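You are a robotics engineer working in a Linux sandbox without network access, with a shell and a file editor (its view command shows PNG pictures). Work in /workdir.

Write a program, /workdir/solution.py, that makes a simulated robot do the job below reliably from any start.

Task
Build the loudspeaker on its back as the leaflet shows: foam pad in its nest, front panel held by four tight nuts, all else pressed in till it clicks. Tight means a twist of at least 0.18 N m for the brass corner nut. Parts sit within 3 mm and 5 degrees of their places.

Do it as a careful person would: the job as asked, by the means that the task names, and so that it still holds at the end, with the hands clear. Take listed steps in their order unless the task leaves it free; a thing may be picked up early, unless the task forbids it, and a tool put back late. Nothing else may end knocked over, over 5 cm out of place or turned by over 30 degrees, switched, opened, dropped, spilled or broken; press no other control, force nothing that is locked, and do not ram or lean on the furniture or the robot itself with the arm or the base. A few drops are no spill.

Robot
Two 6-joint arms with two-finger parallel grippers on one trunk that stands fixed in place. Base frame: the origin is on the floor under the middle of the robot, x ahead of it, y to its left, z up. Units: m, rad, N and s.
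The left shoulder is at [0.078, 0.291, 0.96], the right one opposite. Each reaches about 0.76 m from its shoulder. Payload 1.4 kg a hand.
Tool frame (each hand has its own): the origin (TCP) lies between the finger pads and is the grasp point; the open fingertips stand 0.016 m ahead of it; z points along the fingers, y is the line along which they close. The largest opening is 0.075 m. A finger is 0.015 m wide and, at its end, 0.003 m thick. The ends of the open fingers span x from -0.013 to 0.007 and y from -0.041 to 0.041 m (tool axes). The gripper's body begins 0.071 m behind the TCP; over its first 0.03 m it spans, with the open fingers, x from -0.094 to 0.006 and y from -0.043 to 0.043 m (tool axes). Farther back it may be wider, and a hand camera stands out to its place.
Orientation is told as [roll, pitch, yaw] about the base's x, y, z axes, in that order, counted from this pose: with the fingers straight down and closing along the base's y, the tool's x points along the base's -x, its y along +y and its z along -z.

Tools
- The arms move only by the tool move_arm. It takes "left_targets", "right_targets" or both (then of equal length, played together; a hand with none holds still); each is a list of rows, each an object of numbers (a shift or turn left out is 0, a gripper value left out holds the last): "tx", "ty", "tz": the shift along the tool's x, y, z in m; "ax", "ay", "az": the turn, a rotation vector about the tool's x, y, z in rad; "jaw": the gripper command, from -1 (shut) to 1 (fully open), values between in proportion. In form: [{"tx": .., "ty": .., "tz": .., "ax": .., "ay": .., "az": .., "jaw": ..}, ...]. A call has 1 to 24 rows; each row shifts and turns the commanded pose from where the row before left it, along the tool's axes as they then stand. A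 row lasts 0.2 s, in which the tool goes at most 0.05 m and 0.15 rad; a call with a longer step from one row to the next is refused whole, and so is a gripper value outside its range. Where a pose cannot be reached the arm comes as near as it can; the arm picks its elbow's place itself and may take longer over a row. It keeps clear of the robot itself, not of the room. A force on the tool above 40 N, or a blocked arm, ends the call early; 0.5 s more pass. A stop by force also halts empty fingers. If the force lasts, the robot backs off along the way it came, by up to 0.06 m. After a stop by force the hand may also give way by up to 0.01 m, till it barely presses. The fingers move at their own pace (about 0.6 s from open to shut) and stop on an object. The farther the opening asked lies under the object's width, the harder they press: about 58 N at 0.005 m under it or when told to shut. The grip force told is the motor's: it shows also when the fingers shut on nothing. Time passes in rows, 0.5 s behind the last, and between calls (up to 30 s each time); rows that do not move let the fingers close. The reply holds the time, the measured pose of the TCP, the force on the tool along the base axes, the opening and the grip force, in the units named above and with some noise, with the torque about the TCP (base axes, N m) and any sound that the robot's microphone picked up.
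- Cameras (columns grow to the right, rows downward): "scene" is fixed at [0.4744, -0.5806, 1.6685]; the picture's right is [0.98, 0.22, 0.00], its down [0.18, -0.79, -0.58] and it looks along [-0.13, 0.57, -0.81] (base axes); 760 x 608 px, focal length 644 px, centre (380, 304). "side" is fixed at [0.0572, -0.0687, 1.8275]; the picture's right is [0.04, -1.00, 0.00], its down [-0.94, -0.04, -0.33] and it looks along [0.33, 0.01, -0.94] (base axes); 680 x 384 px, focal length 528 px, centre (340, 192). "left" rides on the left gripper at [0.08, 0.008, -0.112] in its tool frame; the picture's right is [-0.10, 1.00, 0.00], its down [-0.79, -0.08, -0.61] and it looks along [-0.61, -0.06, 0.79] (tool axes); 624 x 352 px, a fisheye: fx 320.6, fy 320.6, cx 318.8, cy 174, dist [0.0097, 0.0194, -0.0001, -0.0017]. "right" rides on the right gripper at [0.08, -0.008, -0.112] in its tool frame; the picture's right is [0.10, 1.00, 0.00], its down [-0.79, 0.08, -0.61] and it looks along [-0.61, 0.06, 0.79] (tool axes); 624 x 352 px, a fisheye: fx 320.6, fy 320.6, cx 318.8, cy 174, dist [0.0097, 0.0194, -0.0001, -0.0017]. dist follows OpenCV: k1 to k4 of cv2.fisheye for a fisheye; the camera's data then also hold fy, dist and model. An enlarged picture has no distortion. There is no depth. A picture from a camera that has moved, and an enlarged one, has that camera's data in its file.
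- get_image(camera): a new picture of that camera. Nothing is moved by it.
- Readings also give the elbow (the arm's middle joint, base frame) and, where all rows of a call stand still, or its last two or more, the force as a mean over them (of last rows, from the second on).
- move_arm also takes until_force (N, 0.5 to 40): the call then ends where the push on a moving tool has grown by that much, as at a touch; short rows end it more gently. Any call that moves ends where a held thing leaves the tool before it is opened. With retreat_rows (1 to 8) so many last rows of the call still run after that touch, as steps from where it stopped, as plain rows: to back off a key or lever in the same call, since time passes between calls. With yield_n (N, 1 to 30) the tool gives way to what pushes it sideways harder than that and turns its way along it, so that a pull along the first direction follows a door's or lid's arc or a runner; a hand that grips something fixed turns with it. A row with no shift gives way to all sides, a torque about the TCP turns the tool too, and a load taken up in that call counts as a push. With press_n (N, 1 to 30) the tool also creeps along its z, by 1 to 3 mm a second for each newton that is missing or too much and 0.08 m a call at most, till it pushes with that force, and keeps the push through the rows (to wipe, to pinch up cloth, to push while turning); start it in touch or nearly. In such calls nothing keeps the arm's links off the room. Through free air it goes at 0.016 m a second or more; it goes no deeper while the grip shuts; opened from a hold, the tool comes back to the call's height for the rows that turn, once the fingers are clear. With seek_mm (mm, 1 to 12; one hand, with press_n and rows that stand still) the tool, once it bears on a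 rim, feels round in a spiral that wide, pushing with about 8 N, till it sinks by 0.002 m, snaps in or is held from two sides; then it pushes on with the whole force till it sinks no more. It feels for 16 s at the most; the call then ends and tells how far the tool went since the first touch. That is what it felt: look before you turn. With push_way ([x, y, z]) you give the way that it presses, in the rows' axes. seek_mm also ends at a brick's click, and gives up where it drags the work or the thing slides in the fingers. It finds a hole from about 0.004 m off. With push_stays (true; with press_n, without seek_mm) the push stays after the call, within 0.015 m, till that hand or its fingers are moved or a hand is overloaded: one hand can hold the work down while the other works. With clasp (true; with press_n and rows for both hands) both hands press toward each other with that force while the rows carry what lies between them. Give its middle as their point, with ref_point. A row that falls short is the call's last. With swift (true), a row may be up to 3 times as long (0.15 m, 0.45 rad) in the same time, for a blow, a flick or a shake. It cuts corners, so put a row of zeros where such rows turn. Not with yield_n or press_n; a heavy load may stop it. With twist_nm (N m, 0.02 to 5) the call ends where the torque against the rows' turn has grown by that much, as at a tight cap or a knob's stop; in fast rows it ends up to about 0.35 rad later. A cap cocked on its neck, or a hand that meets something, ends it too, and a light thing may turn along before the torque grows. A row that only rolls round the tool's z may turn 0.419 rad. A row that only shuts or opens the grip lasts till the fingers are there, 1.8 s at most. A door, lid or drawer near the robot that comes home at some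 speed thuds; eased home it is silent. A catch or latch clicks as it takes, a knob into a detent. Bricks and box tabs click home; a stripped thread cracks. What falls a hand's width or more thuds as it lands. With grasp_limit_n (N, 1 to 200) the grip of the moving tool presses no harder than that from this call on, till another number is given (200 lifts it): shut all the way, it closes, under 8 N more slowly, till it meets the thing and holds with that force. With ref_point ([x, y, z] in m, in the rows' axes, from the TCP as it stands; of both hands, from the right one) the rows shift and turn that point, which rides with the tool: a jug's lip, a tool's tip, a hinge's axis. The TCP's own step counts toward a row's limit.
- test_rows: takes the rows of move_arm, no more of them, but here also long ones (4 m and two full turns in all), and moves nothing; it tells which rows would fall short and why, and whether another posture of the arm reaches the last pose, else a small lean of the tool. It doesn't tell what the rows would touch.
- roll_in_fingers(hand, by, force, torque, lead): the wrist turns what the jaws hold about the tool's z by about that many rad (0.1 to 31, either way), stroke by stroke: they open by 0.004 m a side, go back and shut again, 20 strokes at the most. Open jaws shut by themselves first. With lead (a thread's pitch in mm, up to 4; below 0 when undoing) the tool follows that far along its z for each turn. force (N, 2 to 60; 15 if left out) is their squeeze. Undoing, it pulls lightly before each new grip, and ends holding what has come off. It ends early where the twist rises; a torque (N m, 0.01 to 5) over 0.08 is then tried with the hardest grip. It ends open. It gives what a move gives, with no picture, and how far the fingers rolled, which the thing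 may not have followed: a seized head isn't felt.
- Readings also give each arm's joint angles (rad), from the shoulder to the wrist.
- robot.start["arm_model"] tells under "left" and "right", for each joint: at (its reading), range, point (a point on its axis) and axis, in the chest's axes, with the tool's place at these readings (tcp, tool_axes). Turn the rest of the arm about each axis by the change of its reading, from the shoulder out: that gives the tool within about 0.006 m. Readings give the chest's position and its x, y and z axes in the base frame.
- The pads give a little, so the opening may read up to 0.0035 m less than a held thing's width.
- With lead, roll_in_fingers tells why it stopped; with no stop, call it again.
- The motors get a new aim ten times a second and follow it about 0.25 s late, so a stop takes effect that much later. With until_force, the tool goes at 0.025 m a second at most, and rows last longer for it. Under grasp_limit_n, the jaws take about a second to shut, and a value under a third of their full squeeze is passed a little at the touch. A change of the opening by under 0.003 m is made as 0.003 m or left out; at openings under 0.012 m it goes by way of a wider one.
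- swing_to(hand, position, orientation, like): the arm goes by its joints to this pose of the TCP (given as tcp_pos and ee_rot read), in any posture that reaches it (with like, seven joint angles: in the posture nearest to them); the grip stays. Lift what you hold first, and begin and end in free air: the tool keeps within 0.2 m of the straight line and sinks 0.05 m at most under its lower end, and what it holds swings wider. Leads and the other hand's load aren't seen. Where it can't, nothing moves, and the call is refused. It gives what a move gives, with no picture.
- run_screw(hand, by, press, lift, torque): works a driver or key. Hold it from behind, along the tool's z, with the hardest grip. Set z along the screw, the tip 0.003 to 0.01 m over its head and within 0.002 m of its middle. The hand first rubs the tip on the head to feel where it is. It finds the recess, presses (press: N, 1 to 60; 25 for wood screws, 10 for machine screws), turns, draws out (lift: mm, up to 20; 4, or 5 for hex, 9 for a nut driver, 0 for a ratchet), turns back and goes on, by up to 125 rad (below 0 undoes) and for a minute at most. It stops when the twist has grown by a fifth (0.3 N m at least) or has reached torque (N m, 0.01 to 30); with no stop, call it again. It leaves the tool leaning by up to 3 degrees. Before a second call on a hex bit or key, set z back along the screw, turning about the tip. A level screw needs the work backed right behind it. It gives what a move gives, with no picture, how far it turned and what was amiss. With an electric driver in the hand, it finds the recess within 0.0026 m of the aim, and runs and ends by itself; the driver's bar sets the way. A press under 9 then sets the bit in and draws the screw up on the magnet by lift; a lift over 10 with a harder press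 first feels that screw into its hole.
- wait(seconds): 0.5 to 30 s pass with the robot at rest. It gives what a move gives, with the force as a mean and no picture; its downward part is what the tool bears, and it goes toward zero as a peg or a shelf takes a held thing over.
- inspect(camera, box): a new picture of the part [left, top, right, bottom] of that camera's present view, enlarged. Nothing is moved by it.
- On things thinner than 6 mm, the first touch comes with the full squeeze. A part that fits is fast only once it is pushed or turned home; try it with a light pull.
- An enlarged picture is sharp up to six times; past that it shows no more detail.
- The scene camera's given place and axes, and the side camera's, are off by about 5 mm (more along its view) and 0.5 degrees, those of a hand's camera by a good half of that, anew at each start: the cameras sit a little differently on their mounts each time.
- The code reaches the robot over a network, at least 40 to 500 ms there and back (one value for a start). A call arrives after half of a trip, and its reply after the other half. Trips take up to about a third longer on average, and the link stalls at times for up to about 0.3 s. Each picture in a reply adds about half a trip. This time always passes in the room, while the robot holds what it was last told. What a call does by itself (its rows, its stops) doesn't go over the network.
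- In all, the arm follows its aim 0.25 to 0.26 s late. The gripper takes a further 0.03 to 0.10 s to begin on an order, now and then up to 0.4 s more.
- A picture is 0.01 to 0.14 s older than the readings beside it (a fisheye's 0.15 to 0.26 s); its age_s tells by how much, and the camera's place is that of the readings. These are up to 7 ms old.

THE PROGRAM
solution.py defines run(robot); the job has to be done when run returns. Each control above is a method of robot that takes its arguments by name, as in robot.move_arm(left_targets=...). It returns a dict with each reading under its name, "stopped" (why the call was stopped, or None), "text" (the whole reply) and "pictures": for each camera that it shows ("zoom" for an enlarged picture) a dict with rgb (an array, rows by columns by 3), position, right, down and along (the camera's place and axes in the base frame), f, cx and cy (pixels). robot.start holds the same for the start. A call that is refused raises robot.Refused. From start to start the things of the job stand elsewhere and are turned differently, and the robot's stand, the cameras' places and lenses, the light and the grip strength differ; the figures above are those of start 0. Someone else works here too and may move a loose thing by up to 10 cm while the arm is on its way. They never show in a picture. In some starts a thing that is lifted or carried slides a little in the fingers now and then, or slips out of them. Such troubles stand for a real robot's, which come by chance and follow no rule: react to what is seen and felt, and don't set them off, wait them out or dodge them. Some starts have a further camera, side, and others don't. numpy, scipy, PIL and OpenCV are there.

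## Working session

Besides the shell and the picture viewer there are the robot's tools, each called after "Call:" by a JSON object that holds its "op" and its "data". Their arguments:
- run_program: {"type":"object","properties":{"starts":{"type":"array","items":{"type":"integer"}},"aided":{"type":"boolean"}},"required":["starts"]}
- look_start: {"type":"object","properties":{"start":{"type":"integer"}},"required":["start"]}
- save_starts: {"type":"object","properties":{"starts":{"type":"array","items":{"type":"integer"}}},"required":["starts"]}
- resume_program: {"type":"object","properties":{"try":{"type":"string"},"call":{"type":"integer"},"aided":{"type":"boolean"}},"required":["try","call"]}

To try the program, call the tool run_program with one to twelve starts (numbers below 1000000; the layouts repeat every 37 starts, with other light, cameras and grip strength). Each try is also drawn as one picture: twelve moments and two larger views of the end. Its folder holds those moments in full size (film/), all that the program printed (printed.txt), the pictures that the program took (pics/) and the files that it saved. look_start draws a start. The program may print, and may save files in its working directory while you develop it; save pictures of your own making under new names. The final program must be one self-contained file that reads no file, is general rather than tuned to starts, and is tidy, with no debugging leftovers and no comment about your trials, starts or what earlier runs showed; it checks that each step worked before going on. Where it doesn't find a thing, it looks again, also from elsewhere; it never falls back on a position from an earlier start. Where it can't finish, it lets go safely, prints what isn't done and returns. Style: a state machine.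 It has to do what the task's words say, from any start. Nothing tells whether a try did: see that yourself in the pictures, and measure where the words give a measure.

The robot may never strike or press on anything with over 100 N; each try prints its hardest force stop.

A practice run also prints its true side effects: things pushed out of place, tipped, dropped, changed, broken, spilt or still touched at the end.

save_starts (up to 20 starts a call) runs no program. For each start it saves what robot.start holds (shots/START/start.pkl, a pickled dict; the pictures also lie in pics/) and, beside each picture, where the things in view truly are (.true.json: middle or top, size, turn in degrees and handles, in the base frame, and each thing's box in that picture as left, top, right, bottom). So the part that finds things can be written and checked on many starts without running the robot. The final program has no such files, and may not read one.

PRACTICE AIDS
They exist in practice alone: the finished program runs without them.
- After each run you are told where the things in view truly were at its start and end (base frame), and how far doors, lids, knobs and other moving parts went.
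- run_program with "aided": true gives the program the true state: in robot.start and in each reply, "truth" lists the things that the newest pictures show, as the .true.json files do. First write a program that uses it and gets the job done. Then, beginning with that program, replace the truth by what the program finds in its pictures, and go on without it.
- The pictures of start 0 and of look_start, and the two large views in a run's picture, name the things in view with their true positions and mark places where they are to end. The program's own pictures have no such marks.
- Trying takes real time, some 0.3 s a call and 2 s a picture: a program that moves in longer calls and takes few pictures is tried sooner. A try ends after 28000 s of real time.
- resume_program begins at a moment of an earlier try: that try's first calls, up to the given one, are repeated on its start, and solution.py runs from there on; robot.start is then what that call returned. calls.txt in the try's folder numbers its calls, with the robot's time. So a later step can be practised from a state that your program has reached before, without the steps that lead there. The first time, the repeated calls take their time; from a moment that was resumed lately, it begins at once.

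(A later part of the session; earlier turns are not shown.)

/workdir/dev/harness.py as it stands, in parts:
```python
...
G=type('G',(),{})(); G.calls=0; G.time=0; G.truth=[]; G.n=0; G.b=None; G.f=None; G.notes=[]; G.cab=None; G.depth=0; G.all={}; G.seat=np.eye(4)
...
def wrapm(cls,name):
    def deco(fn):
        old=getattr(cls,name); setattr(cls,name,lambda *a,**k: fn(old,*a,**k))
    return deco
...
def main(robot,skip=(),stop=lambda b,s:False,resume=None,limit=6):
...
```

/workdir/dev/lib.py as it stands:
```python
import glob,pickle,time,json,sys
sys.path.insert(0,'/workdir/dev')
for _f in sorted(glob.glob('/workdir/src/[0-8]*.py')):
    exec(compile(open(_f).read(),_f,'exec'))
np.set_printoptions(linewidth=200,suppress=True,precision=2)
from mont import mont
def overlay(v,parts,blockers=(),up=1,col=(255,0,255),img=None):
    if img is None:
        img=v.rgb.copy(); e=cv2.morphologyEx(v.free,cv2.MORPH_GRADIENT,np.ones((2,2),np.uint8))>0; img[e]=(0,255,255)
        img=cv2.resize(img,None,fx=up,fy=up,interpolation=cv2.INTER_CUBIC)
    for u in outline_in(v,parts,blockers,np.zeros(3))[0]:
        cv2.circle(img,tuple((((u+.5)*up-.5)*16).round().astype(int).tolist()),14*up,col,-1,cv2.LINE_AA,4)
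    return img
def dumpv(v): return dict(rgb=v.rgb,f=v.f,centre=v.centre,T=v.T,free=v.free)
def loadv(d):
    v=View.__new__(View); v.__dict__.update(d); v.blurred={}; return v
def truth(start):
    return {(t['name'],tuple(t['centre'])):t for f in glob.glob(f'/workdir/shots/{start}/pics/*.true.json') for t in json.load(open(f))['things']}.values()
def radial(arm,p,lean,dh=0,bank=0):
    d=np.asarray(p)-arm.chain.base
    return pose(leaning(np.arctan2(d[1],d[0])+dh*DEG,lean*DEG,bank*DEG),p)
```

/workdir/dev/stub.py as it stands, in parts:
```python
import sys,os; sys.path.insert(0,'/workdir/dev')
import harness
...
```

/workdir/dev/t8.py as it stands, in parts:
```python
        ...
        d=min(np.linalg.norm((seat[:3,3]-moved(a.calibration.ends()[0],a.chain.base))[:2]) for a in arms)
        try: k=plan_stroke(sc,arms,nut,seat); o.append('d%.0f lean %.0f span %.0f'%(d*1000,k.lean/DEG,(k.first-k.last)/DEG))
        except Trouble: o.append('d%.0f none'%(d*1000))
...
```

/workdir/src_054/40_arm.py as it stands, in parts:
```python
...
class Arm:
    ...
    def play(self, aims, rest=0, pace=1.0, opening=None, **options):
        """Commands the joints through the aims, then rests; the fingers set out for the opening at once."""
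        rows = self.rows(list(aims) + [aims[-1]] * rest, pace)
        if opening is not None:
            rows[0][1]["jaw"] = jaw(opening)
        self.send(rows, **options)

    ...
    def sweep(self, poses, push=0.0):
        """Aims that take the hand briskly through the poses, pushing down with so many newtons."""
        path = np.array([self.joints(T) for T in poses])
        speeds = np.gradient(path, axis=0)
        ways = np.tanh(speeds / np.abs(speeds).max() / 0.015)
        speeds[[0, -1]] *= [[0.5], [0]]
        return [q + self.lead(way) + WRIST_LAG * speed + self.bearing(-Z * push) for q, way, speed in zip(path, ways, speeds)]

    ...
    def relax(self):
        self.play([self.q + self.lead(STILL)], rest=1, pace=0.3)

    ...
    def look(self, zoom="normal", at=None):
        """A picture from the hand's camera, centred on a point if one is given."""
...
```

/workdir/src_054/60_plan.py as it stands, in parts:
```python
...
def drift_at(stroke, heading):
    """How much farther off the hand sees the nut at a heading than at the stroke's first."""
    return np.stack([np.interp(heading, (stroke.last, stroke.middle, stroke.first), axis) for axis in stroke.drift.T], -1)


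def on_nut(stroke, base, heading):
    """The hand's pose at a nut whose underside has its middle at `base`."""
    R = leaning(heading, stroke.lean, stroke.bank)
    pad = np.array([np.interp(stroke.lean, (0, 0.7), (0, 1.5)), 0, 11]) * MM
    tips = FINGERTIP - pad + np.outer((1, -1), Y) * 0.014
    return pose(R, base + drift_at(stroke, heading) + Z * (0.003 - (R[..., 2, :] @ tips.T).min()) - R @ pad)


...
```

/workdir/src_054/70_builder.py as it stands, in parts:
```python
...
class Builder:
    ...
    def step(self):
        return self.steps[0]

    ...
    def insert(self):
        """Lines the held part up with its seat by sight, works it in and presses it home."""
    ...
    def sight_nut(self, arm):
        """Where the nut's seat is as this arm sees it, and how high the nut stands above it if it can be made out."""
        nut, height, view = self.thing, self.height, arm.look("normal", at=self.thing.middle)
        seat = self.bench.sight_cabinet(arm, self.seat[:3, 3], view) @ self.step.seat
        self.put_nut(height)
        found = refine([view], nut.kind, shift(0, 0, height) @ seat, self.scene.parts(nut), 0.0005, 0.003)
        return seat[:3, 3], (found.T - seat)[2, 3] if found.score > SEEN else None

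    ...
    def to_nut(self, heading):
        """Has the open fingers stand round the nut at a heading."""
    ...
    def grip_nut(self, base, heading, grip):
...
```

Call:
{"op": "run_program", "data": {"starts": [166,167,168,169,170,171,172,173,174,185,187,189], "aided": true}}

```text
start 166: the program ran to its end; ended at 2337 s after 1215 calls; force stops 0; side effects: none; picture: runs/054_start166/film.png
truly, at the start (base frame, m): yellow foam pad middle [0.48, 0.349, 0.784], turned -45.0 degrees; cream front panel middle [0.426, 0.172, 0.789], turned -90.0 degrees; green crossover board middle [0.291, 0.351, 0.785], turned 85.0 degrees; blue capacitor middle [0.356, 0.317, 0.779], turned -76.0 degrees; brass corner nut middle [0.321, -0.136, 0.776], turned -90.0 degrees; brass corner nut middle [0.321, -0.194, 0.776], turned -90.0 degrees; brass corner nut middle [0.322, -0.244, 0.776], turned 138.0 degrees; brass corner nut middle [0.321, -0.31, 0.776], turned -90.0 degrees; woofer middle [0.506, -0.166, 0.803], turned -90.0 degrees; silver trim ring middle [0.506, -0.306, 0.775], turned -90.0 degrees; tweeter middle [0.398, -0.146, 0.786], turned -90.0 degrees; grey port tube middle [0.431, -0.37, 0.785], turned 88.0 degrees; grey port tube middle [0.479, -0.382, 0.785], turned -171.0 degrees; speaker cabinet middle [0.426, -0.006, 0.823], turned -90.0 degrees; speaker work board middle [0.426, -0.006, 0.773], turned -90.0 degrees; loudspeaker leaflet middle [0.678, -0.1, 0.893], turned -90.0 degrees
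truly, at the end (base frame, m): yellow foam pad middle [0.379, -0.001, 0.794], turned -92.0 degrees; cream front panel middle [0.422, -0.001, 0.86], turned -92.0 degrees; green crossover board middle [0.475, -0.003, 0.795], turned -91.0 degrees; blue capacitor middle [0.474, -0.022, 0.801], turned 73.0 degrees; brass corner nut middle [0.324, -0.056, 0.87], turned -94.0 degrees; brass corner nut middle [0.521, 0.053, 0.87], turned -62.0 degrees; brass corner nut middle [0.327, 0.058, 0.87], turned 174.0 degrees; brass corner nut middle [0.518, -0.061, 0.87], turned 152.0 degrees; woofer middle [0.386, 0.0, 0.856], turned 149.0 degrees; silver trim ring middle [0.386, 0.0, 0.873], turned -46.0 degrees; tweeter middle [0.492, -0.003, 0.865], turned -77.0 degrees; grey port tube middle [0.458, -0.046, 0.855], turned 126.0 degrees; grey port tube middle [0.46, 0.042, 0.855], turned -158.0 degrees; lighter trigger middle [0.565, 0.656, 0.788], slid to -0.0 (shut 0.0, open 0.003)
truly, parts that move: lighter trigger slides from 0 (shut) to 3 (open) mm: -0 at the start, -0 to -0 on the way, -0 at the end; coffee mill crank turns from 0 (shut) to 360 (open) degrees: 0 at the start, 0 to 0 on the way, 0 at the end; music box lid turns from 0 (shut) to 100 (open) degrees: -0 at the start, -0 to -0 on the way, -0 at the end
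left: [] t 2337 cpu 178 mem 214 capacitor:INSERT:Trouble tube:search

start 167: the program ran to its end; ended at 2137 s after 1051 calls; force stops 0; side effects: none; picture: runs/054_start167/film.png
truly, at the start (base frame, m): yellow foam pad middle [0.451, 0.219, 0.784], turned -90.0 degrees; cream front panel middle [0.376, 0.072, 0.789], turned -90.0 degrees; green crossover board middle [0.303, 0.266, 0.785], turned -161.0 degrees; blue capacitor middle [0.406, 0.267, 0.779], turned -112.0 degrees; brass corner nut middle [0.271, -0.236, 0.776], turned -90.0 degrees; brass corner nut middle [0.271, -0.294, 0.776], turned -90.0 degrees; brass corner nut middle [0.269, -0.327, 0.776], turned 171.0 degrees; brass corner nut middle [0.271, -0.41, 0.776], turned -90.0 degrees; woofer middle [0.456, -0.266, 0.803], turned -90.0 degrees; silver trim ring middle [0.456, -0.406, 0.775], turned -90.0 degrees; tweeter middle [0.342, -0.468, 0.786], turned 2.0 degrees; grey port tube middle [0.429, -0.507, 0.778], turned -46.0 degrees; grey port tube middle [0.363, -0.406, 0.784], turned -71.0 degrees; speaker cabinet middle [0.376, -0.106, 0.823], turned -90.0 degrees; speaker work board middle [0.376, -0.106, 0.773], turned -90.0 degrees; loudspeaker leaflet middle [0.628, -0.2, 0.893], turned -90.0 degrees
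truly, at the end (base frame, m): yellow foam pad middle [0.332, -0.105, 0.794], turned -92.0 degrees; cream front panel middle [0.375, -0.105, 0.86], turned -92.0 degrees; green crossover board middle [0.428, -0.106, 0.795], turned -91.0 degrees; blue capacitor middle [0.427, -0.125, 0.801], turned 88.0 degrees; brass corner nut middle [0.277, -0.16, 0.87], turned -90.0 degrees; brass corner nut middle [0.474, -0.05, 0.87], turned -76.0 degrees; brass corner nut middle [0.28, -0.046, 0.87], turned 56.0 degrees; brass corner nut middle [0.471, -0.164, 0.87], turned -77.0 degrees; woofer middle [0.339, -0.104, 0.856], turned 135.0 degrees; silver trim ring middle [0.339, -0.104, 0.873], turned -16.0 degrees; tweeter middle [0.445, -0.107, 0.865], turned 61.0 degrees; grey port tube middle [0.413, -0.062, 0.855], turned -126.0 degrees; grey port tube middle [0.411, -0.15, 0.855], turned -132.0 degrees; lighter trigger middle [0.516, 0.555, 0.788], slid to -0.0 (shut 0.0, open 0.003); candle lighter middle [0.513, 0.541, 0.772], turned -100.0 degrees; coffee pot middle [0.57, -0.513, 0.805], turned 90.0 degrees
truly, parts that move: lighter trigger slides from 0 (shut) to 3 (open) mm: -0 at the start, -0 to -0 on the way, -0 at the end
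left: [] t 2137 cpu 179 mem 261 woofer:search

start 168: the program ran to its end; ended at 2342 s after 1189 calls; force stops 0; side effects: none; picture: runs/054_start168/film.png
truly, at the start (base frame, m): yellow foam pad middle [0.501, 0.319, 0.784], turned -90.0 degrees; cream front panel middle [0.426, 0.172, 0.789], turned -90.0 degrees; green crossover board middle [0.277, 0.354, 0.785], turned -153.0 degrees; blue capacitor middle [0.607, 0.369, 0.768], turned -23.0 degrees; brass corner nut middle [0.293, -0.107, 0.776], turned -65.0 degrees; brass corner nut middle [0.321, -0.194, 0.776], turned -90.0 degrees; brass corner nut middle [0.321, -0.252, 0.776], turned -90.0 degrees; brass corner nut middle [0.312, -0.305, 0.776], turned 132.0 degrees; woofer middle [0.506, -0.166, 0.803], turned -90.0 degrees; silver trim ring middle [0.506, -0.306, 0.775], turned -90.0 degrees; tweeter middle [0.398, -0.146, 0.786], turned -90.0 degrees; grey port tube middle [0.406, -0.187, 0.785], turned -10.0 degrees; grey port tube middle [0.388, -0.438, 0.773], turned -16.0 degrees; speaker cabinet middle [0.426, -0.006, 0.823], turned -90.0 degrees; speaker work board middle [0.426, -0.006, 0.773], turned -90.0 degrees; loudspeaker leaflet middle [0.68, -0.091, 0.893], turned -89.0 degrees
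truly, at the end (base frame, m): yellow foam pad middle [0.38, -0.003, 0.794], turned -92.0 degrees; cream front panel middle [0.424, -0.003, 0.86], turned -92.0 degrees; green crossover board middle [0.476, -0.006, 0.795], turned -92.0 degrees; blue capacitor middle [0.476, -0.025, 0.801], turned -78.0 degrees; brass corner nut middle [0.325, -0.057, 0.87], turned 132.0 degrees; brass corner nut middle [0.523, 0.05, 0.87], turned -68.0 degrees; brass corner nut middle [0.33, 0.057, 0.87], turned 176.0 degrees; brass corner nut middle [0.519, -0.064, 0.87], turned 151.0 degrees; woofer middle [0.388, -0.002, 0.856], turned 147.0 degrees; silver trim ring middle [0.388, -0.002, 0.873], turned -17.0 degrees; tweeter middle [0.494, -0.006, 0.865], turned -78.0 degrees; grey port tube middle [0.459, -0.048, 0.855], turned -99.0 degrees; grey port tube middle [0.462, 0.04, 0.855], turned -85.0 degrees
truly, parts that move: lighter trigger slides from 0 (shut) to 3 (open) mm: -0 at the start, -0 to -0 on the way, -0 at the end; music box lid turns from 0 (shut) to 100 (open) degrees: -0 at the start, -0 to -0 on the way, -0 at the end
left: [] t 2342 cpu 184 mem 218 nut:INSERT:Stopped nut:search

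start 169: the program ran to its end; ended at 2009 s after 1107 calls; force stops 0; side effects: none; picture: runs/054_start169/film.png
truly, at the start (base frame, m): yellow foam pad middle [0.451, 0.269, 0.784], turned -90.0 degrees; cream front panel middle [0.376, 0.122, 0.789], turned -90.0 degrees; green crossover board middle [0.237, 0.301, 0.785], turned 114.0 degrees; blue capacitor middle [0.311, 0.283, 0.779], turned 126.0 degrees; brass corner nut middle [0.259, -0.188, 0.776], turned -28.0 degrees; brass corner nut middle [0.271, -0.244, 0.776], turned -90.0 degrees; brass corner nut middle [0.271, -0.302, 0.776], turned -90.0 degrees; brass corner nut middle [0.271, -0.36, 0.776], turned -90.0 degrees; woofer middle [0.456, -0.216, 0.803], turned -90.0 degrees; silver trim ring middle [0.456, -0.356, 0.775], turned -90.0 degrees; tweeter middle [0.316, -0.353, 0.786], turned 14.0 degrees; grey port tube middle [0.32, -0.413, 0.785], turned -91.0 degrees; grey port tube middle [0.236, -0.133, 0.785], turned -77.0 degrees; speaker cabinet middle [0.376, -0.056, 0.823], turned -90.0 degrees; speaker work board middle [0.376, -0.056, 0.773], turned -90.0 degrees; loudspeaker leaflet middle [0.636, -0.141, 0.893], turned -88.0 degrees
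truly, at the end (base frame, m): yellow foam pad middle [0.33, -0.054, 0.794], turned -90.0 degrees; cream front panel middle [0.376, -0.055, 0.86], turned -90.0 degrees; green crossover board middle [0.428, -0.055, 0.795], turned -91.0 degrees; blue capacitor middle [0.428, -0.074, 0.801], turned 29.0 degrees; brass corner nut middle [0.279, -0.111, 0.87], turned -46.0 degrees; brass corner nut middle [0.474, 0.002, 0.87], turned -118.0 degrees; brass corner nut middle [0.28, 0.003, 0.87], turned -53.0 degrees; brass corner nut middle [0.473, -0.112, 0.87], turned -176.0 degrees; woofer middle [0.34, -0.055, 0.856], turned -61.0 degrees; silver trim ring middle [0.34, -0.055, 0.873], turned -15.0 degrees; tweeter middle [0.446, -0.055, 0.865], turned 42.0 degrees; grey port tube middle [0.413, -0.099, 0.855], turned -154.0 degrees; grey port tube middle [0.413, -0.011, 0.855], turned -83.0 degrees; lighter trigger middle [0.515, 0.606, 0.788], slid to -0.0 (shut 0.0, open 0.003); candle lighter middle [0.513, 0.591, 0.772], turned -100.0 degrees; coffee pot middle [0.57, -0.463, 0.805], turned 90.0 degrees
truly, parts that move: lighter trigger slides from 0 (shut) to 3 (open) mm: -0 at the start, -0 to -0 on the way, -0 at the end; music box lid turns from 0 (shut) to 100 (open) degrees: -0 at the start, -0 to -0 on the way, -0 at the end
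left: [] t 2009 cpu 174 mem 264 nut:search nut:SCREW:Trouble

start 170: the program ran to its end; ended at 2054 s after 1081 calls; force stops 0; side effects: none; picture: runs/054_start170/film.png
truly, at the start (base frame, m): yellow foam pad middle [0.451, 0.369, 0.784], turned -90.0 degrees; cream front panel middle [0.376, 0.222, 0.789], turned -90.0 degrees; green crossover board middle [0.328, 0.42, 0.785], turned 4.0 degrees; blue capacitor middle [0.512, 0.417, 0.779], turned 0.0 degrees; brass corner nut middle [0.271, -0.086, 0.776], turned -90.0 degrees; brass corner nut middle [0.271, -0.144, 0.776], turned -90.0 degrees; brass corner nut middle [0.271, -0.202, 0.776], turned -90.0 degrees; brass corner nut middle [0.271, -0.26, 0.776], turned -90.0 degrees; woofer middle [0.456, -0.116, 0.803], turned -90.0 degrees; silver trim ring middle [0.456, -0.256, 0.775], turned -90.0 degrees; tweeter middle [0.333, -0.289, 0.786], turned 157.0 degrees; grey port tube middle [0.299, -0.15, 0.784], turned -158.0 degrees; grey port tube middle [0.255, -0.314, 0.784], turned -84.0 degrees; speaker cabinet middle [0.376, 0.044, 0.823], turned -90.0 degrees; speaker work board middle [0.376, 0.044, 0.773], turned -90.0 degrees; loudspeaker leaflet middle [0.646, -0.046, 0.893], turned -90.0 degrees
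truly, at the end (base frame, m): yellow foam pad middle [0.329, 0.043, 0.794], turned -90.0 degrees; cream front panel middle [0.374, 0.043, 0.86], turned -90.0 degrees; green crossover board middle [0.427, 0.042, 0.795], turned -90.0 degrees; blue capacitor middle [0.427, 0.023, 0.801], turned 29.0 degrees; brass corner nut middle [0.278, -0.015, 0.87], turned 100.0 degrees; brass corner nut middle [0.472, 0.099, 0.87], turned -153.0 degrees; brass corner nut middle [0.278, 0.099, 0.87], turned 135.0 degrees; brass corner nut middle [0.472, -0.015, 0.87], turned -66.0 degrees; woofer middle [0.338, 0.043, 0.856], turned -60.0 degrees; silver trim ring middle [0.338, 0.043, 0.873], turned -32.0 degrees; tweeter middle [0.444, 0.042, 0.865], turned -23.0 degrees; grey port tube middle [0.411, -0.002, 0.855], turned -159.0 degrees; grey port tube middle [0.411, 0.086, 0.855], turned -80.0 degrees; lighter trigger middle [0.516, 0.705, 0.788], slid to -0.0 (shut 0.0, open 0.003)
truly, parts that move: lighter trigger slides from 0 (shut) to 3 (open) mm: -0 at the start, -0 to -0 on the way, -0 at the end; music box lid turns from 0 (shut) to 100 (open) degrees: -0 at the start, -0 to -0 on the way, -0 at the end
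left: [] t 2054 cpu 180 mem 254

start 171: the program ran to its end; ended at 2085 s after 1059 calls; force stops 0; side effects: none; picture: runs/054_start171/film.png
truly, at the start (base frame, m): yellow foam pad middle [0.501, 0.269, 0.784], turned -90.0 degrees; cream front panel middle [0.426, 0.122, 0.789], turned -90.0 degrees; green crossover board middle [0.28, 0.269, 0.785], turned -137.0 degrees; blue capacitor middle [0.397, 0.244, 0.779], turned 47.0 degrees; brass corner nut middle [0.321, -0.186, 0.776], turned -90.0 degrees; brass corner nut middle [0.321, -0.244, 0.776], turned -90.0 degrees; brass corner nut middle [0.289, -0.281, 0.776], turned 81.0 degrees; brass corner nut middle [0.321, -0.36, 0.776], turned -90.0 degrees; woofer middle [0.506, -0.216, 0.803], turned -90.0 degrees; silver trim ring middle [0.506, -0.356, 0.775], turned -90.0 degrees; tweeter middle [0.524, -0.454, 0.78], turned 0.0 degrees; grey port tube middle [0.355, -0.222, 0.785], turned 19.0 degrees; grey port tube middle [0.311, -0.418, 0.785], turned -171.0 degrees; speaker cabinet middle [0.426, -0.056, 0.823], turned -90.0 degrees; speaker work board middle [0.426, -0.056, 0.773], turned -90.0 degrees; loudspeaker leaflet middle [0.685, -0.136, 0.893], turned -90.0 degrees
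truly, at the end (base frame, m): yellow foam pad middle [0.38, -0.054, 0.794], turned -91.0 degrees; cream front panel middle [0.423, -0.054, 0.86], turned -91.0 degrees; green crossover board middle [0.475, -0.055, 0.795], turned -91.0 degrees; blue capacitor middle [0.475, -0.074, 0.801], turned 100.0 degrees; brass corner nut middle [0.325, -0.109, 0.87], turned -93.0 degrees; brass corner nut middle [0.522, 0.001, 0.87], turned -89.0 degrees; brass corner nut middle [0.328, 0.005, 0.87], turned -66.0 degrees; brass corner nut middle [0.519, -0.113, 0.87], turned 146.0 degrees; woofer middle [0.387, -0.053, 0.856], turned -61.0 degrees; silver trim ring middle [0.387, -0.053, 0.873], turned -17.0 degrees; tweeter middle [0.493, -0.056, 0.865], turned 64.0 degrees; grey port tube middle [0.459, -0.099, 0.855], turned -99.0 degrees; grey port tube middle [0.461, -0.011, 0.855], turned -85.0 degrees; lighter trigger middle [0.566, 0.605, 0.788], slid to -0.0 (shut 0.0, open 0.003); candle lighter middle [0.563, 0.591, 0.772], turned -100.0 degrees
truly, parts that move: lighter trigger slides from 0 (shut) to 3 (open) mm: -0 at the start, -0 to -0 on the way, -0 at the end; brown carton back bottom flap turns from 90 (shut) to 0 (open) degrees: 0 at the start, 0 to 0 on the way, 0 at the end; coffee mill crank turns from 0 (shut) to 360 (open) degrees: 0 at the start, 0 to 0 on the way, 0 at the end
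left: [] t 2085 cpu 158 mem 213

start 172: the program ran to its end; ended at 2166 s after 1127 calls; force stops 0; side effects: none; picture: runs/054_start172/film.png
truly, at the start (base frame, m): yellow foam pad middle [0.451, 0.319, 0.784], turned -90.0 degrees; cream front panel middle [0.376, 0.172, 0.789], turned -90.0 degrees; green crossover board middle [0.238, 0.328, 0.785], turned 179.0 degrees; blue capacitor middle [0.416, 0.374, 0.779], turned 97.0 degrees; brass corner nut middle [0.271, -0.136, 0.776], turned -90.0 degrees; brass corner nut middle [0.271, -0.194, 0.776], turned -90.0 degrees; brass corner nut middle [0.271, -0.252, 0.776], turned -90.0 degrees; brass corner nut middle [0.259, -0.285, 0.776], turned -92.0 degrees; woofer middle [0.456, -0.166, 0.803], turned -90.0 degrees; silver trim ring middle [0.456, -0.306, 0.775], turned -90.0 degrees; tweeter middle [0.343, -0.181, 0.786], turned 120.0 degrees; grey port tube middle [0.245, -0.356, 0.785], turned -94.0 degrees; grey port tube middle [0.296, -0.349, 0.785], turned -3.0 degrees; speaker cabinet middle [0.376, -0.006, 0.823], turned -90.0 degrees; speaker work board middle [0.376, -0.006, 0.773], turned -90.0 degrees; loudspeaker leaflet middle [0.628, -0.1, 0.893], turned -90.0 degrees
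truly, at the end (base frame, m): yellow foam pad middle [0.329, -0.002, 0.794], turned -93.0 degrees; cream front panel middle [0.376, -0.005, 0.86], turned -93.0 degrees; green crossover board middle [0.427, -0.009, 0.795], turned -93.0 degrees; blue capacitor middle [0.426, -0.027, 0.801], turned -95.0 degrees; brass corner nut middle [0.275, -0.057, 0.87], turned 111.0 degrees; brass corner nut middle [0.476, 0.046, 0.87], turned -67.0 degrees; brass corner nut middle [0.282, 0.057, 0.87], turned 103.0 degrees; brass corner nut middle [0.469, -0.068, 0.87], turned 137.0 degrees; woofer middle [0.34, -0.003, 0.856], turned -64.0 degrees; silver trim ring middle [0.34, -0.003, 0.873], turned -35.0 degrees; tweeter middle [0.446, -0.009, 0.865], turned 116.0 degrees; grey port tube middle [0.415, 0.037, 0.855], turned 94.0 degrees; grey port tube middle [0.41, -0.051, 0.855], turned -159.0 degrees; lighter trigger middle [0.515, 0.656, 0.788], slid to -0.0 (shut 0.0, open 0.003); coffee pot middle [0.57, -0.413, 0.805], turned 90.0 degrees; candle lighter middle [0.513, 0.641, 0.772], turned -100.0 degrees
truly, parts that move: lighter trigger slides from 0 (shut) to 3 (open) mm: -0 at the start, -0 to -0 on the way, -0 at the end; music box lid turns from 0 (shut) to 100 (open) degrees: -0 at the start, -0 to -0 on the way, -0 at the end; coffee mill crank turns from 0 (shut) to 360 (open) degrees: 0 at the start, 0 to 0 on the way, 0 at the end
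left: [] t 2166 cpu 177 mem 270 capacitor:search

start 173: the program ran to its end; ended at 2472 s after 1350 calls; force stops 0; side effects: none; picture: runs/054_start173/film.png
truly, at the start (base frame, m): yellow foam pad middle [0.601, 0.369, 0.784], turned -90.0 degrees; cream front panel middle [0.526, 0.222, 0.789], turned -90.0 degrees; green crossover board middle [0.383, 0.418, 0.785], turned -171.0 degrees; blue capacitor middle [0.512, 0.337, 0.779], turned 75.0 degrees; brass corner nut middle [0.421, -0.086, 0.776], turned -90.0 degrees; brass corner nut middle [0.421, -0.144, 0.776], turned -90.0 degrees; brass corner nut middle [0.421, -0.202, 0.776], turned -90.0 degrees; brass corner nut middle [0.421, -0.26, 0.776], turned -90.0 degrees; woofer middle [0.606, -0.116, 0.803], turned -90.0 degrees; silver trim ring middle [0.606, -0.256, 0.775], turned -90.0 degrees; tweeter middle [0.498, -0.096, 0.786], turned -90.0 degrees; grey port tube middle [0.507, -0.152, 0.785], turned -42.0 degrees; grey port tube middle [0.501, -0.3, 0.785], turned -134.0 degrees; speaker cabinet middle [0.526, 0.044, 0.823], turned -90.0 degrees; speaker work board middle [0.526, 0.044, 0.773], turned -90.0 degrees
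truly, at the end (base frame, m): yellow foam pad middle [0.481, 0.046, 0.794], turned -87.0 degrees; cream front panel middle [0.527, 0.049, 0.86], turned -87.0 degrees; green crossover board middle [0.579, 0.051, 0.795], turned -87.0 degrees; blue capacitor middle [0.58, 0.032, 0.801], turned 3.0 degrees; brass corner nut middle [0.434, -0.014, 0.87], turned 120.0 degrees; brass corner nut middle [0.621, 0.111, 0.87], turned -101.0 degrees; brass corner nut middle [0.427, 0.1, 0.87], turned 161.0 degrees; brass corner nut middle [0.627, -0.003, 0.87], turned -93.0 degrees; woofer middle [0.491, 0.047, 0.856], turned -72.0 degrees; silver trim ring middle [0.491, 0.047, 0.873], turned -26.0 degrees; tweeter middle [0.596, 0.053, 0.865], turned -177.0 degrees; grey port tube middle [0.566, 0.007, 0.855], turned 177.0 degrees; grey port tube middle [0.561, 0.095, 0.855], turned -124.0 degrees
truly, parts that move: lighter trigger slides from 0 (shut) to 3 (open) mm: -0 at the start, -0 to -0 on the way, -0 at the end
left: [] t 2472 cpu 181 mem 219 foam:SET_DOWN:Stopped foam:search nut:INSERT:Trouble ring:INSERT:Stopped

start 174: the program ran to its end; ended at 2630 s after 1191 calls; force stops 0; side effects: none; picture: runs/054_start174/film.png
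truly, at the start (base frame, m): yellow foam pad middle [0.551, 0.269, 0.784], turned -90.0 degrees; cream front panel middle [0.476, 0.122, 0.789], turned -90.0 degrees; green crossover board middle [0.343, 0.317, 0.785], turned 66.0 degrees; blue capacitor middle [0.55, 0.321, 0.779], turned -142.0 degrees; brass corner nut middle [0.339, -0.154, 0.776], turned -163.0 degrees; brass corner nut middle [0.358, -0.246, 0.776], turned 166.0 degrees; brass corner nut middle [0.371, -0.302, 0.776], turned -90.0 degrees; brass corner nut middle [0.371, -0.36, 0.776], turned -90.0 degrees; woofer middle [0.556, -0.216, 0.803], turned -90.0 degrees; silver trim ring middle [0.556, -0.356, 0.775], turned -90.0 degrees; tweeter middle [0.407, -0.203, 0.786], turned -2.0 degrees; grey port tube middle [0.388, -0.414, 0.784], turned -162.0 degrees; grey port tube middle [0.332, -0.39, 0.784], turned 166.0 degrees; speaker cabinet middle [0.476, -0.056, 0.823], turned -90.0 degrees; speaker work board middle [0.476, -0.056, 0.773], turned -90.0 degrees
truly, at the end (base frame, m): yellow foam pad middle [0.435, -0.062, 0.794], turned -96.0 degrees; cream front panel middle [0.479, -0.066, 0.86], turned -97.0 degrees; green crossover board middle [0.531, -0.072, 0.795], turned -97.0 degrees; blue capacitor middle [0.528, -0.091, 0.801], turned -116.0 degrees; brass corner nut middle [0.376, -0.112, 0.87], turned 29.0 degrees; brass corner nut middle [0.582, -0.021, 0.87], turned 153.0 degrees; brass corner nut middle [0.389, 0.001, 0.87], turned -30.0 degrees; brass corner nut middle [0.569, -0.134, 0.87], turned 74.0 degrees; woofer middle [0.443, -0.062, 0.856], turned -67.0 degrees; silver trim ring middle [0.443, -0.062, 0.873], turned -22.0 degrees; tweeter middle [0.548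, -0.074, 0.865], turned 6.0 degrees; grey port tube middle [0.51, -0.114, 0.855], turned -131.0 degrees; grey port tube middle [0.52, -0.026, 0.855], turned -131.0 degrees
truly, parts that move: lighter trigger slides from 0 (shut) to 3 (open) mm: -0 at the start, -0 to -0 on the way, -0 at the end; music box lid turns from 0 (shut) to 100 (open) degrees: -0 at the start, -0 to -0 on the way, -0 at the end
left: [] t 2630 cpu 176 mem 214

start 185: the program ran to its end; ended at 2529 s after 1221 calls; force stops 0; side effects: none; picture: runs/054_start185/film.png
truly, at the start (base frame, m): yellow foam pad middle [0.551, 0.369, 0.784], turned -90.0 degrees; cream front panel middle [0.476, 0.222, 0.789], turned -90.0 degrees; green crossover board middle [0.337, 0.389, 0.785], turned -90.0 degrees; blue capacitor middle [0.326, 0.311, 0.779], turned 12.0 degrees; brass corner nut middle [0.371, -0.086, 0.776], turned -90.0 degrees; brass corner nut middle [0.344, -0.112, 0.776], turned -170.0 degrees; brass corner nut middle [0.371, -0.202, 0.776], turned -90.0 degrees; brass corner nut middle [0.371, -0.26, 0.776], turned -90.0 degrees; woofer middle [0.556, -0.116, 0.803], turned -90.0 degrees; silver trim ring middle [0.556, -0.256, 0.775], turned -90.0 degrees; tweeter middle [0.375, -0.319, 0.786], turned -124.0 degrees; grey port tube middle [0.424, -0.206, 0.785], turned -145.0 degrees; grey port tube middle [0.431, -0.047, 0.785], turned 86.0 degrees; speaker cabinet middle [0.476, 0.044, 0.823], turned -90.0 degrees; speaker work board middle [0.476, 0.044, 0.773], turned -90.0 degrees
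truly, at the end (base frame, m): yellow foam pad middle [0.418, 0.034, 0.794], turned -95.0 degrees; cream front panel middle [0.464, 0.031, 0.86], turned -95.0 degrees; green crossover board middle [0.516, 0.025, 0.795], turned -95.0 degrees; blue capacitor middle [0.514, 0.006, 0.801], turned 43.0 degrees; brass corner nut middle [0.362, -0.018, 0.87], turned -164.0 degrees; brass corner nut middle [0.566, 0.078, 0.87], turned -125.0 degrees; brass corner nut middle [0.373, 0.096, 0.87], turned 85.0 degrees; brass corner nut middle [0.555, -0.036, 0.87], turned 44.0 degrees; woofer middle [0.428, 0.034, 0.856], turned -65.0 degrees; silver trim ring middle [0.428, 0.034, 0.873], turned -51.0 degrees; tweeter middle [0.533, 0.024, 0.865], turned 50.0 degrees; grey port tube middle [0.505, 0.071, 0.855], turned -87.0 degrees; grey port tube middle [0.496, -0.017, 0.855], turned -103.0 degrees
truly, parts that move: lighter trigger slides from 0 (shut) to 3 (open) mm: -0 at the start, -0 to -0 on the way, -0 at the end
left: [] t 2529 cpu 184 mem 213 nut:PICK:Lost nut:search nut:PICK:Stopped nut:search

start 187: the program ran to its end; ended at 2227 s after 1071 calls; force stops 0; side effects: none; picture: runs/054_start187/film.png
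truly, at the start (base frame, m): yellow foam pad middle [0.533, 0.358, 0.784], turned 113.0 degrees; cream front panel middle [0.476, 0.222, 0.789], turned -90.0 degrees; green crossover board middle [0.328, 0.375, 0.785], turned 123.0 degrees; blue capacitor middle [0.45, 0.416, 0.779], turned -21.0 degrees; brass corner nut middle [0.371, -0.086, 0.776], turned -90.0 degrees; brass corner nut middle [0.371, -0.144, 0.776], turned -90.0 degrees; brass corner nut middle [0.371, -0.202, 0.776], turned -90.0 degrees; brass corner nut middle [0.371, -0.26, 0.776], turned -90.0 degrees; woofer middle [0.556, -0.116, 0.803], turned -90.0 degrees; silver trim ring middle [0.556, -0.256, 0.775], turned -90.0 degrees; tweeter middle [0.411, -0.111, 0.786], turned -163.0 degrees; grey port tube middle [0.398, -0.329, 0.783], turned -10.0 degrees; grey port tube middle [0.452, -0.324, 0.785], turned -117.0 degrees; speaker cabinet middle [0.476, 0.044, 0.823], turned -90.0 degrees; speaker work board middle [0.476, 0.044, 0.773], turned -90.0 degrees
truly, at the end (base frame, m): yellow foam pad middle [0.428, 0.045, 0.794], turned 88.0 degrees; cream front panel middle [0.473, 0.044, 0.86], turned -91.0 degrees; green crossover board middle [0.524, 0.042, 0.795], turned -91.0 degrees; blue capacitor middle [0.524, 0.023, 0.801], turned 89.0 degrees; brass corner nut middle [0.374, -0.011, 0.87], turned -124.0 degrees; brass corner nut middle [0.571, 0.098, 0.87], turned 153.0 degrees; brass corner nut middle [0.377, 0.103, 0.87], turned -67.0 degrees; brass corner nut middle [0.568, -0.015, 0.87], turned -94.0 degrees; woofer middle [0.437, 0.045, 0.856], turned -61.0 degrees; silver trim ring middle [0.437, 0.045, 0.873], turned -46.0 degrees; tweeter middle [0.543, 0.043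, 0.865], turned 76.0 degrees; grey port tube middle [0.511, 0.088, 0.855], turned -166.0 degrees; grey port tube middle [0.509, 0.0, 0.855], turned -159.0 degrees
truly, parts that move: lighter trigger slides from 0 (shut) to 3 (open) mm: -0 at the start, -0 to -0 on the way, -0 at the end
left: [] t 2227 cpu 159 mem 214 nut:PICK:Stopped nut:search

start 189: the program ran to its end; ended at 2387 s after 1132 calls; force stops 0; side effects: none; picture: runs/054_start189/film.png
truly, at the start (base frame, m): yellow foam pad middle [0.401, 0.369, 0.784], turned -90.0 degrees; cream front panel middle [0.326, 0.222, 0.789], turned -90.0 degrees; green crossover board middle [0.225, 0.429, 0.785], turned 121.0 degrees; blue capacitor middle [0.189, 0.121, 0.779], turned 63.0 degrees; brass corner nut middle [0.221, -0.086, 0.776], turned -90.0 degrees; brass corner nut middle [0.221, -0.144, 0.776], turned -90.0 degrees; brass corner nut middle [0.221, -0.202, 0.776], turned -90.0 degrees; brass corner nut middle [0.221, -0.26, 0.776], turned -90.0 degrees; woofer middle [0.406, -0.116, 0.803], turned -90.0 degrees; silver trim ring middle [0.406, -0.256, 0.775], turned -90.0 degrees; tweeter middle [0.283, -0.287, 0.786], turned 172.0 degrees; grey port tube middle [0.312, -0.106, 0.785], turned -93.0 degrees; grey port tube middle [0.247, -0.06, 0.785], turned 174.0 degrees; speaker cabinet middle [0.326, 0.044, 0.823], turned -90.0 degrees; speaker work board middle [0.326, 0.044, 0.773], turned -90.0 degrees; loudspeaker leaflet middle [0.578, -0.05, 0.893], turned -90.0 degrees
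truly, at the end (base frame, m): yellow foam pad middle [0.307, 0.046, 0.794], turned -88.0 degrees; cream front panel middle [0.352, 0.049, 0.86], turned -88.0 degrees; green crossover board middle [0.405, 0.05, 0.795], turned -87.0 degrees; blue capacitor middle [0.406, 0.031, 0.801], turned -177.0 degrees; brass corner nut middle [0.258, -0.013, 0.87], turned -169.0 degrees; brass corner nut middle [0.448, 0.109, 0.87], turned 106.0 degrees; brass corner nut middle [0.254, 0.101, 0.87], turned 173.0 degrees; brass corner nut middle [0.452, -0.005, 0.87], turned 11.0 degrees; woofer middle [0.316, 0.047, 0.856], turned -73.0 degrees; silver trim ring middle [0.316, 0.047, 0.873], turned -24.0 degrees; tweeter middle [0.422, 0.051, 0.865], turned -6.0 degrees; grey port tube middle [0.391, 0.006, 0.855], turned -111.0 degrees; grey port tube middle [0.387, 0.094, 0.855], turned -139.0 degrees; lighter trigger middle [0.465, 0.706, 0.788], slid to -0.0 (shut 0.0, open 0.003); coffee pot middle [0.52, -0.363, 0.805], turned 90.0 degrees; music box lid middle [0.518, -0.73, 0.84], turned to -0.0 degrees (shut 0.0, open 100.0)
truly, parts that move: lighter trigger slides from 0 (shut) to 3 (open) mm: -0 at the start, -0 to -0 on the way, -0 at the end; music box lid turns from 0 (shut) to 100 (open) degrees: -0 at the start, -0 to -0 on the way, -0 at the end; coffee mill crank turns from 0 (shut) to 360 (open) degrees: 0 at the start, 0 to 0 on the way, 0 at the end
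left: [] t 2387 cpu 259 mem 313 capacitor:noway capacitor:noway capacitor:noway capacitor:PICK:OutOfReach capacitor:search
```

```bash
cd /workdir; cp -r src src_054; dev/pk 054 | awk 'NF>16 || /Trouble/' | cut -c1-520; dev/tq 054 | cut -c1-160
```

```text
166 cap c152 -75/25/1 .65(-1.2 3.0 -2.4) .73(-0.2 -1.6 -0.4) .65(1.5 -2.0 -0.3) .70(-0.3 0.8 -0.7) .68(1.7 -1.6 -0.2) .75(-1.1 -0.1 -0.4) .65(-1.0 3.5 -2.5) .68(-0.2 0.9 -1.5) .60(-0.5 1.4 -1.2) .70(0.6 -2.9 1.0) .68(0.1 -2.2 1.2) .76(-2.2 2.6 -0.4) .72(0.2 -0.2 -0.0) .72(-2.0 2.3 -0.9) rubs 0  Trouble('the capacitor does not go in')
170 nut c281 150/0/1 .68(-0.7 -0.1 -0.2) .60(0.5 1.4 -0.3) .61(0.4 1.2 -0.6) .55(3.8 -1.8 -5.2) rubs 0 
173 cap c156 -74/20/-0 .00(0.2 2.4 -1.7) .00(-2.4 0.5 -0.9) .00(1.7 -1.5 -0.8) .00(-1.5 6.6 -5.0) rubs 0 click
173 nut c622 169/-16/1 .59(-0.6 -1.7 -0.4) .53(0.4 2.0 -0.4) .56(0.1 2.5 -0.4) .58(-0.9 -2.4 -0.7) .56(-0.5 1.9 -0.7) .53(-0.2 0.9 -0.5) .55(0.2 0.2 -0.7) .53(-0.2 1.2 -0.7) .50(-0.4 -1.4 -1.4) .49(-0.1 0.7 -1.3) .48(-0.3 -0.9 -1.3) .52(1.5 -1.5 -2.9) .44(-1.9 -1.8 -1.4) .46(-0.8 0.1 -1.4) rubs 0  Trouble('the nut does not go in')
173 nut c664 168/-20/-0 .63(-0.7 -1.3 -0.8) .64(-0.4 0.1 -1.1) .63(-0.4 1.0 -1.5) .61(0.1 1.5 -1.6) .59(0.5 0.8 -1.8) .57(-0.7 -0.5 -1.7) .57(-0.3 1.0 -1.9) .57(0.3 0.8 -2.0) .54(-0.4 -0.6 -2.0) .54(-0.5 -0.8 -2.0) .52(-0.8 0.5 -1.8) .51(2.5 -1.7 -6.3) rubs 0 
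173 nut c800 34/41/0 .75(-2.3 -0.2 0.2) .75(1.2 0.6 -0.0) .65(-1.6 -2.2 -1.1) .23(-12.2 -8.2 -5.4) rubs 0 
173 tub c1053 152/-35/4 .79(-1.8 -2.1 -0.7) .85(1.7 1.5 -0.5) .76(0.2 1.7 -1.2) .78(-2.8 -3.8 -0.8) .50(-0.3 0.2 -7.0) rubs 0 
166 99.5:.02 .33 .36 .45>loo | 99.5:.38 .39 .41 .43>loo | 99.5:.46>loo | 99.5:.36 .41 .41 .44>loo
167 99.5:.31 .39 .47>loo | 99.5:.31 .39 .45>loo | 99.5:.48>loo | 99.5:.10 .10 .41 .49>loo
168 99.5:.05 .38 .39 .46>loo | 99.5:.34 .40 .41 .49>loo | 99.5:.48>loo | 100.5:.06 .03 .07 .09>scr | 99.5:.54>loo
169 99.5:.19 .00 .37 .43>loo | 99.5:.10 .38 .42>loo | 99.5:.07 .25 .37 .43>loo | 100.5:.05 .01 .03 .00>scr | 99.5:.48>loo
170 99.5:.36 .42>loo | 99.5:.01 .32 .42>loo | 99.5:.28 .17 .02 .43>loo | 99.5:.57>loo
171 99.5:.17 .36 .38 .45>loo | 99.5:.15 .40 .37 .42>loo | 99.5:.49>loo | 99.5:.50>loo
172 99.5:.42>loo | 99.5:.11 .36 .41 .45>loo | 99.5:.33 .37 .43>loo | 99.5:.43>loo
173 99.5:.48>loo | 99.5:.35 .33 .39 .49>loo | 99.5:.30 .31 .42>loo | 99.5:.52>loo
174 99.5:.08 .30 .39 .48>loo | 99.5:.42>loo | 99.5:.39 .43>loo | 99.5:.06 .31 .37 .49>loo
185 99.5:.50>loo | 99.5:.34 .39 .40 .49>loo | 99.5:.44>loo | 99.5:.33 .37 .41 .44>loo
187 99.5:.39 .48>loo | 99.5:.09 .23 .39 .42>loo | 99.5:.44>loo | 99.5:.50>loo
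189 99.5:.42>loo | 99.5:.42>loo | 99.5:.46>loo | 99.5:.35 .42>loo
```

```bash
cd /workdir && grep -il "crack" runs/*/log.txt runs/*/printed.txt | head -3; n=$(grep -n "TROUBLE" runs/054_start189/log.txt | head -1 | cut -d: -f1); dev/sl 054_start189 $((n-14)) $((n+30)) | cut -c1-260; cat > solution.py <<'E'
import sys,os; sys.path.insert(0,'/workdir/dev')
import harness
from harness import *
def run(robot):
    out=[]
    def yaw(arm):
        arm.look('normal',at=G.b.thing.middle); t=min([t for t in G.truth if 'nut' in t['name']],key=lambda t:np.linalg.norm(t['centre']-G.b.thing.middle)); return t['yaw']-G.cab['yaw']
    @wrapm(Builder,'off_nut')
    def _(old,self,arm):
        if G.state!='TIGHTEN' or arm.torque[2]<.42: return old(self,arm)
        s='M%.2f y%.0f'%(arm.torque[2],yaw(arm)); arm.relax(); s+=' relax M%.2f y%.0f'%(arm.torque[2],yaw(arm)); old(self,arm); s+=' off y%.0f | undo'%yaw(arm)
        k=self.step.stroke; h=k.middle-10*DEG; self.to_nut(h); seat,_=self.sight_nut(arm); base=seat-drift_at(k,h); self.grip_nut(base,h,200); grip=inv(on_nut(k,base,h))@arm.T; y0=yaw(arm); s+=' y%.0f:'%y0
        for d in [2.5]*10+[5]*2+[-5]*2+[-2.5]*14:
            arm.play(arm.sweep(on_nut(k,base,h+d*DEG*np.array([0,1]))@grip)[1:],rest=2,pace=.6); h+=d*DEG; M=arm.torque[2]; s+=' %.2f/%.0f'%(M,(yaw(arm)-y0+180)%360-180)
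            if M>.5: break
        print('lean %.0f'%np.degrees(k.lean),s.replace('0.','.')); old(self,arm)
    harness.main(robot,skip=('crossover','capacitor','foam',6,7,'tube','tweeter','woofer','ring'),limit=10)
E
```

```text
plan failed no way to take the capacitor to its place 
LOOK c125 silver 0.00 see l-165/-1/-0 .71 t90 e(-0.7 0.3 0.5) t90#15 
PLAN c127 plan failed no way to take the capacitor to its place 
LOOK c127 silver 0.00 see l-165/-1/0 .69 t90 e(-1.0 -0.2 0.6) t90#16 
PLAN c129 plan capacitor left 12.1 relay to [4.1 450.0 10.0] 83/-10/15 -0/-10/0 G [12.5 0.0 11.9] open [20.0 38.0] 
PICK c129 silver 0.00 see l84/-10/15 .74 t90 e(-0.3 -0.2 0.5) t90#17 TROUBLE OutOfReach("something is in the hand's way") 
RECOVER c136 jaw 32 -> 32.1 
SEARCH c140 search tube 8 0.76[-9.1 -150.7 12.5] 0.67[-78.3 -99.4 12.1] 0.41[-6.2 -121.5 12.9] 0.19[76.4 -1.1 30.8] 0.16[-54.4 -98.3 18.7] 
LOOK c153 silver 0.00 see l-165/-1/-0 .78 t90 e(-0.1 -0.6 0.7) t90#18 
PLAN c157 plan capacitor right 8.8 relay to [15.6 -434.3 9.5] 91/-0/15 45/0/0 G [12.0 0.0 8.0] open [27.0 38.0] 
PICK c157 silver 0.00 see r91/1/14 .73 t91 e(2.2 -1.8 -0.2) t90#19 trim 91/1/15 [0.6 2.5 4.3] -> [-0.6 0.2 0.7] 3 calls jaw 0 -> 15.0 silver 0.00 see r91/1/15 .67 t91 e(3.3 -1.0 -0.2) t90#20 
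SET_DOWN c171 held.64 e(3.3 -1.9 1.1) t89#21 jaw 38 -> 38.1 
LOOK c180 silver 0.00 see r90/-10/-0 .67 t90 e(2.9 0.8 -0.1) t90#22 
PLAN c183 plan capacitor right 4.6 relay to [3.0 -447.0 22.6] 45/45/0 -135/-45/0 G [9.9 0.0 33.1] open [38.0 38.0] 
PICK c183 silver 1.00 see r45/45/0 .71 t90 e(1.1 -4.1 -0.7) t90#23 
PLAN c187 
```

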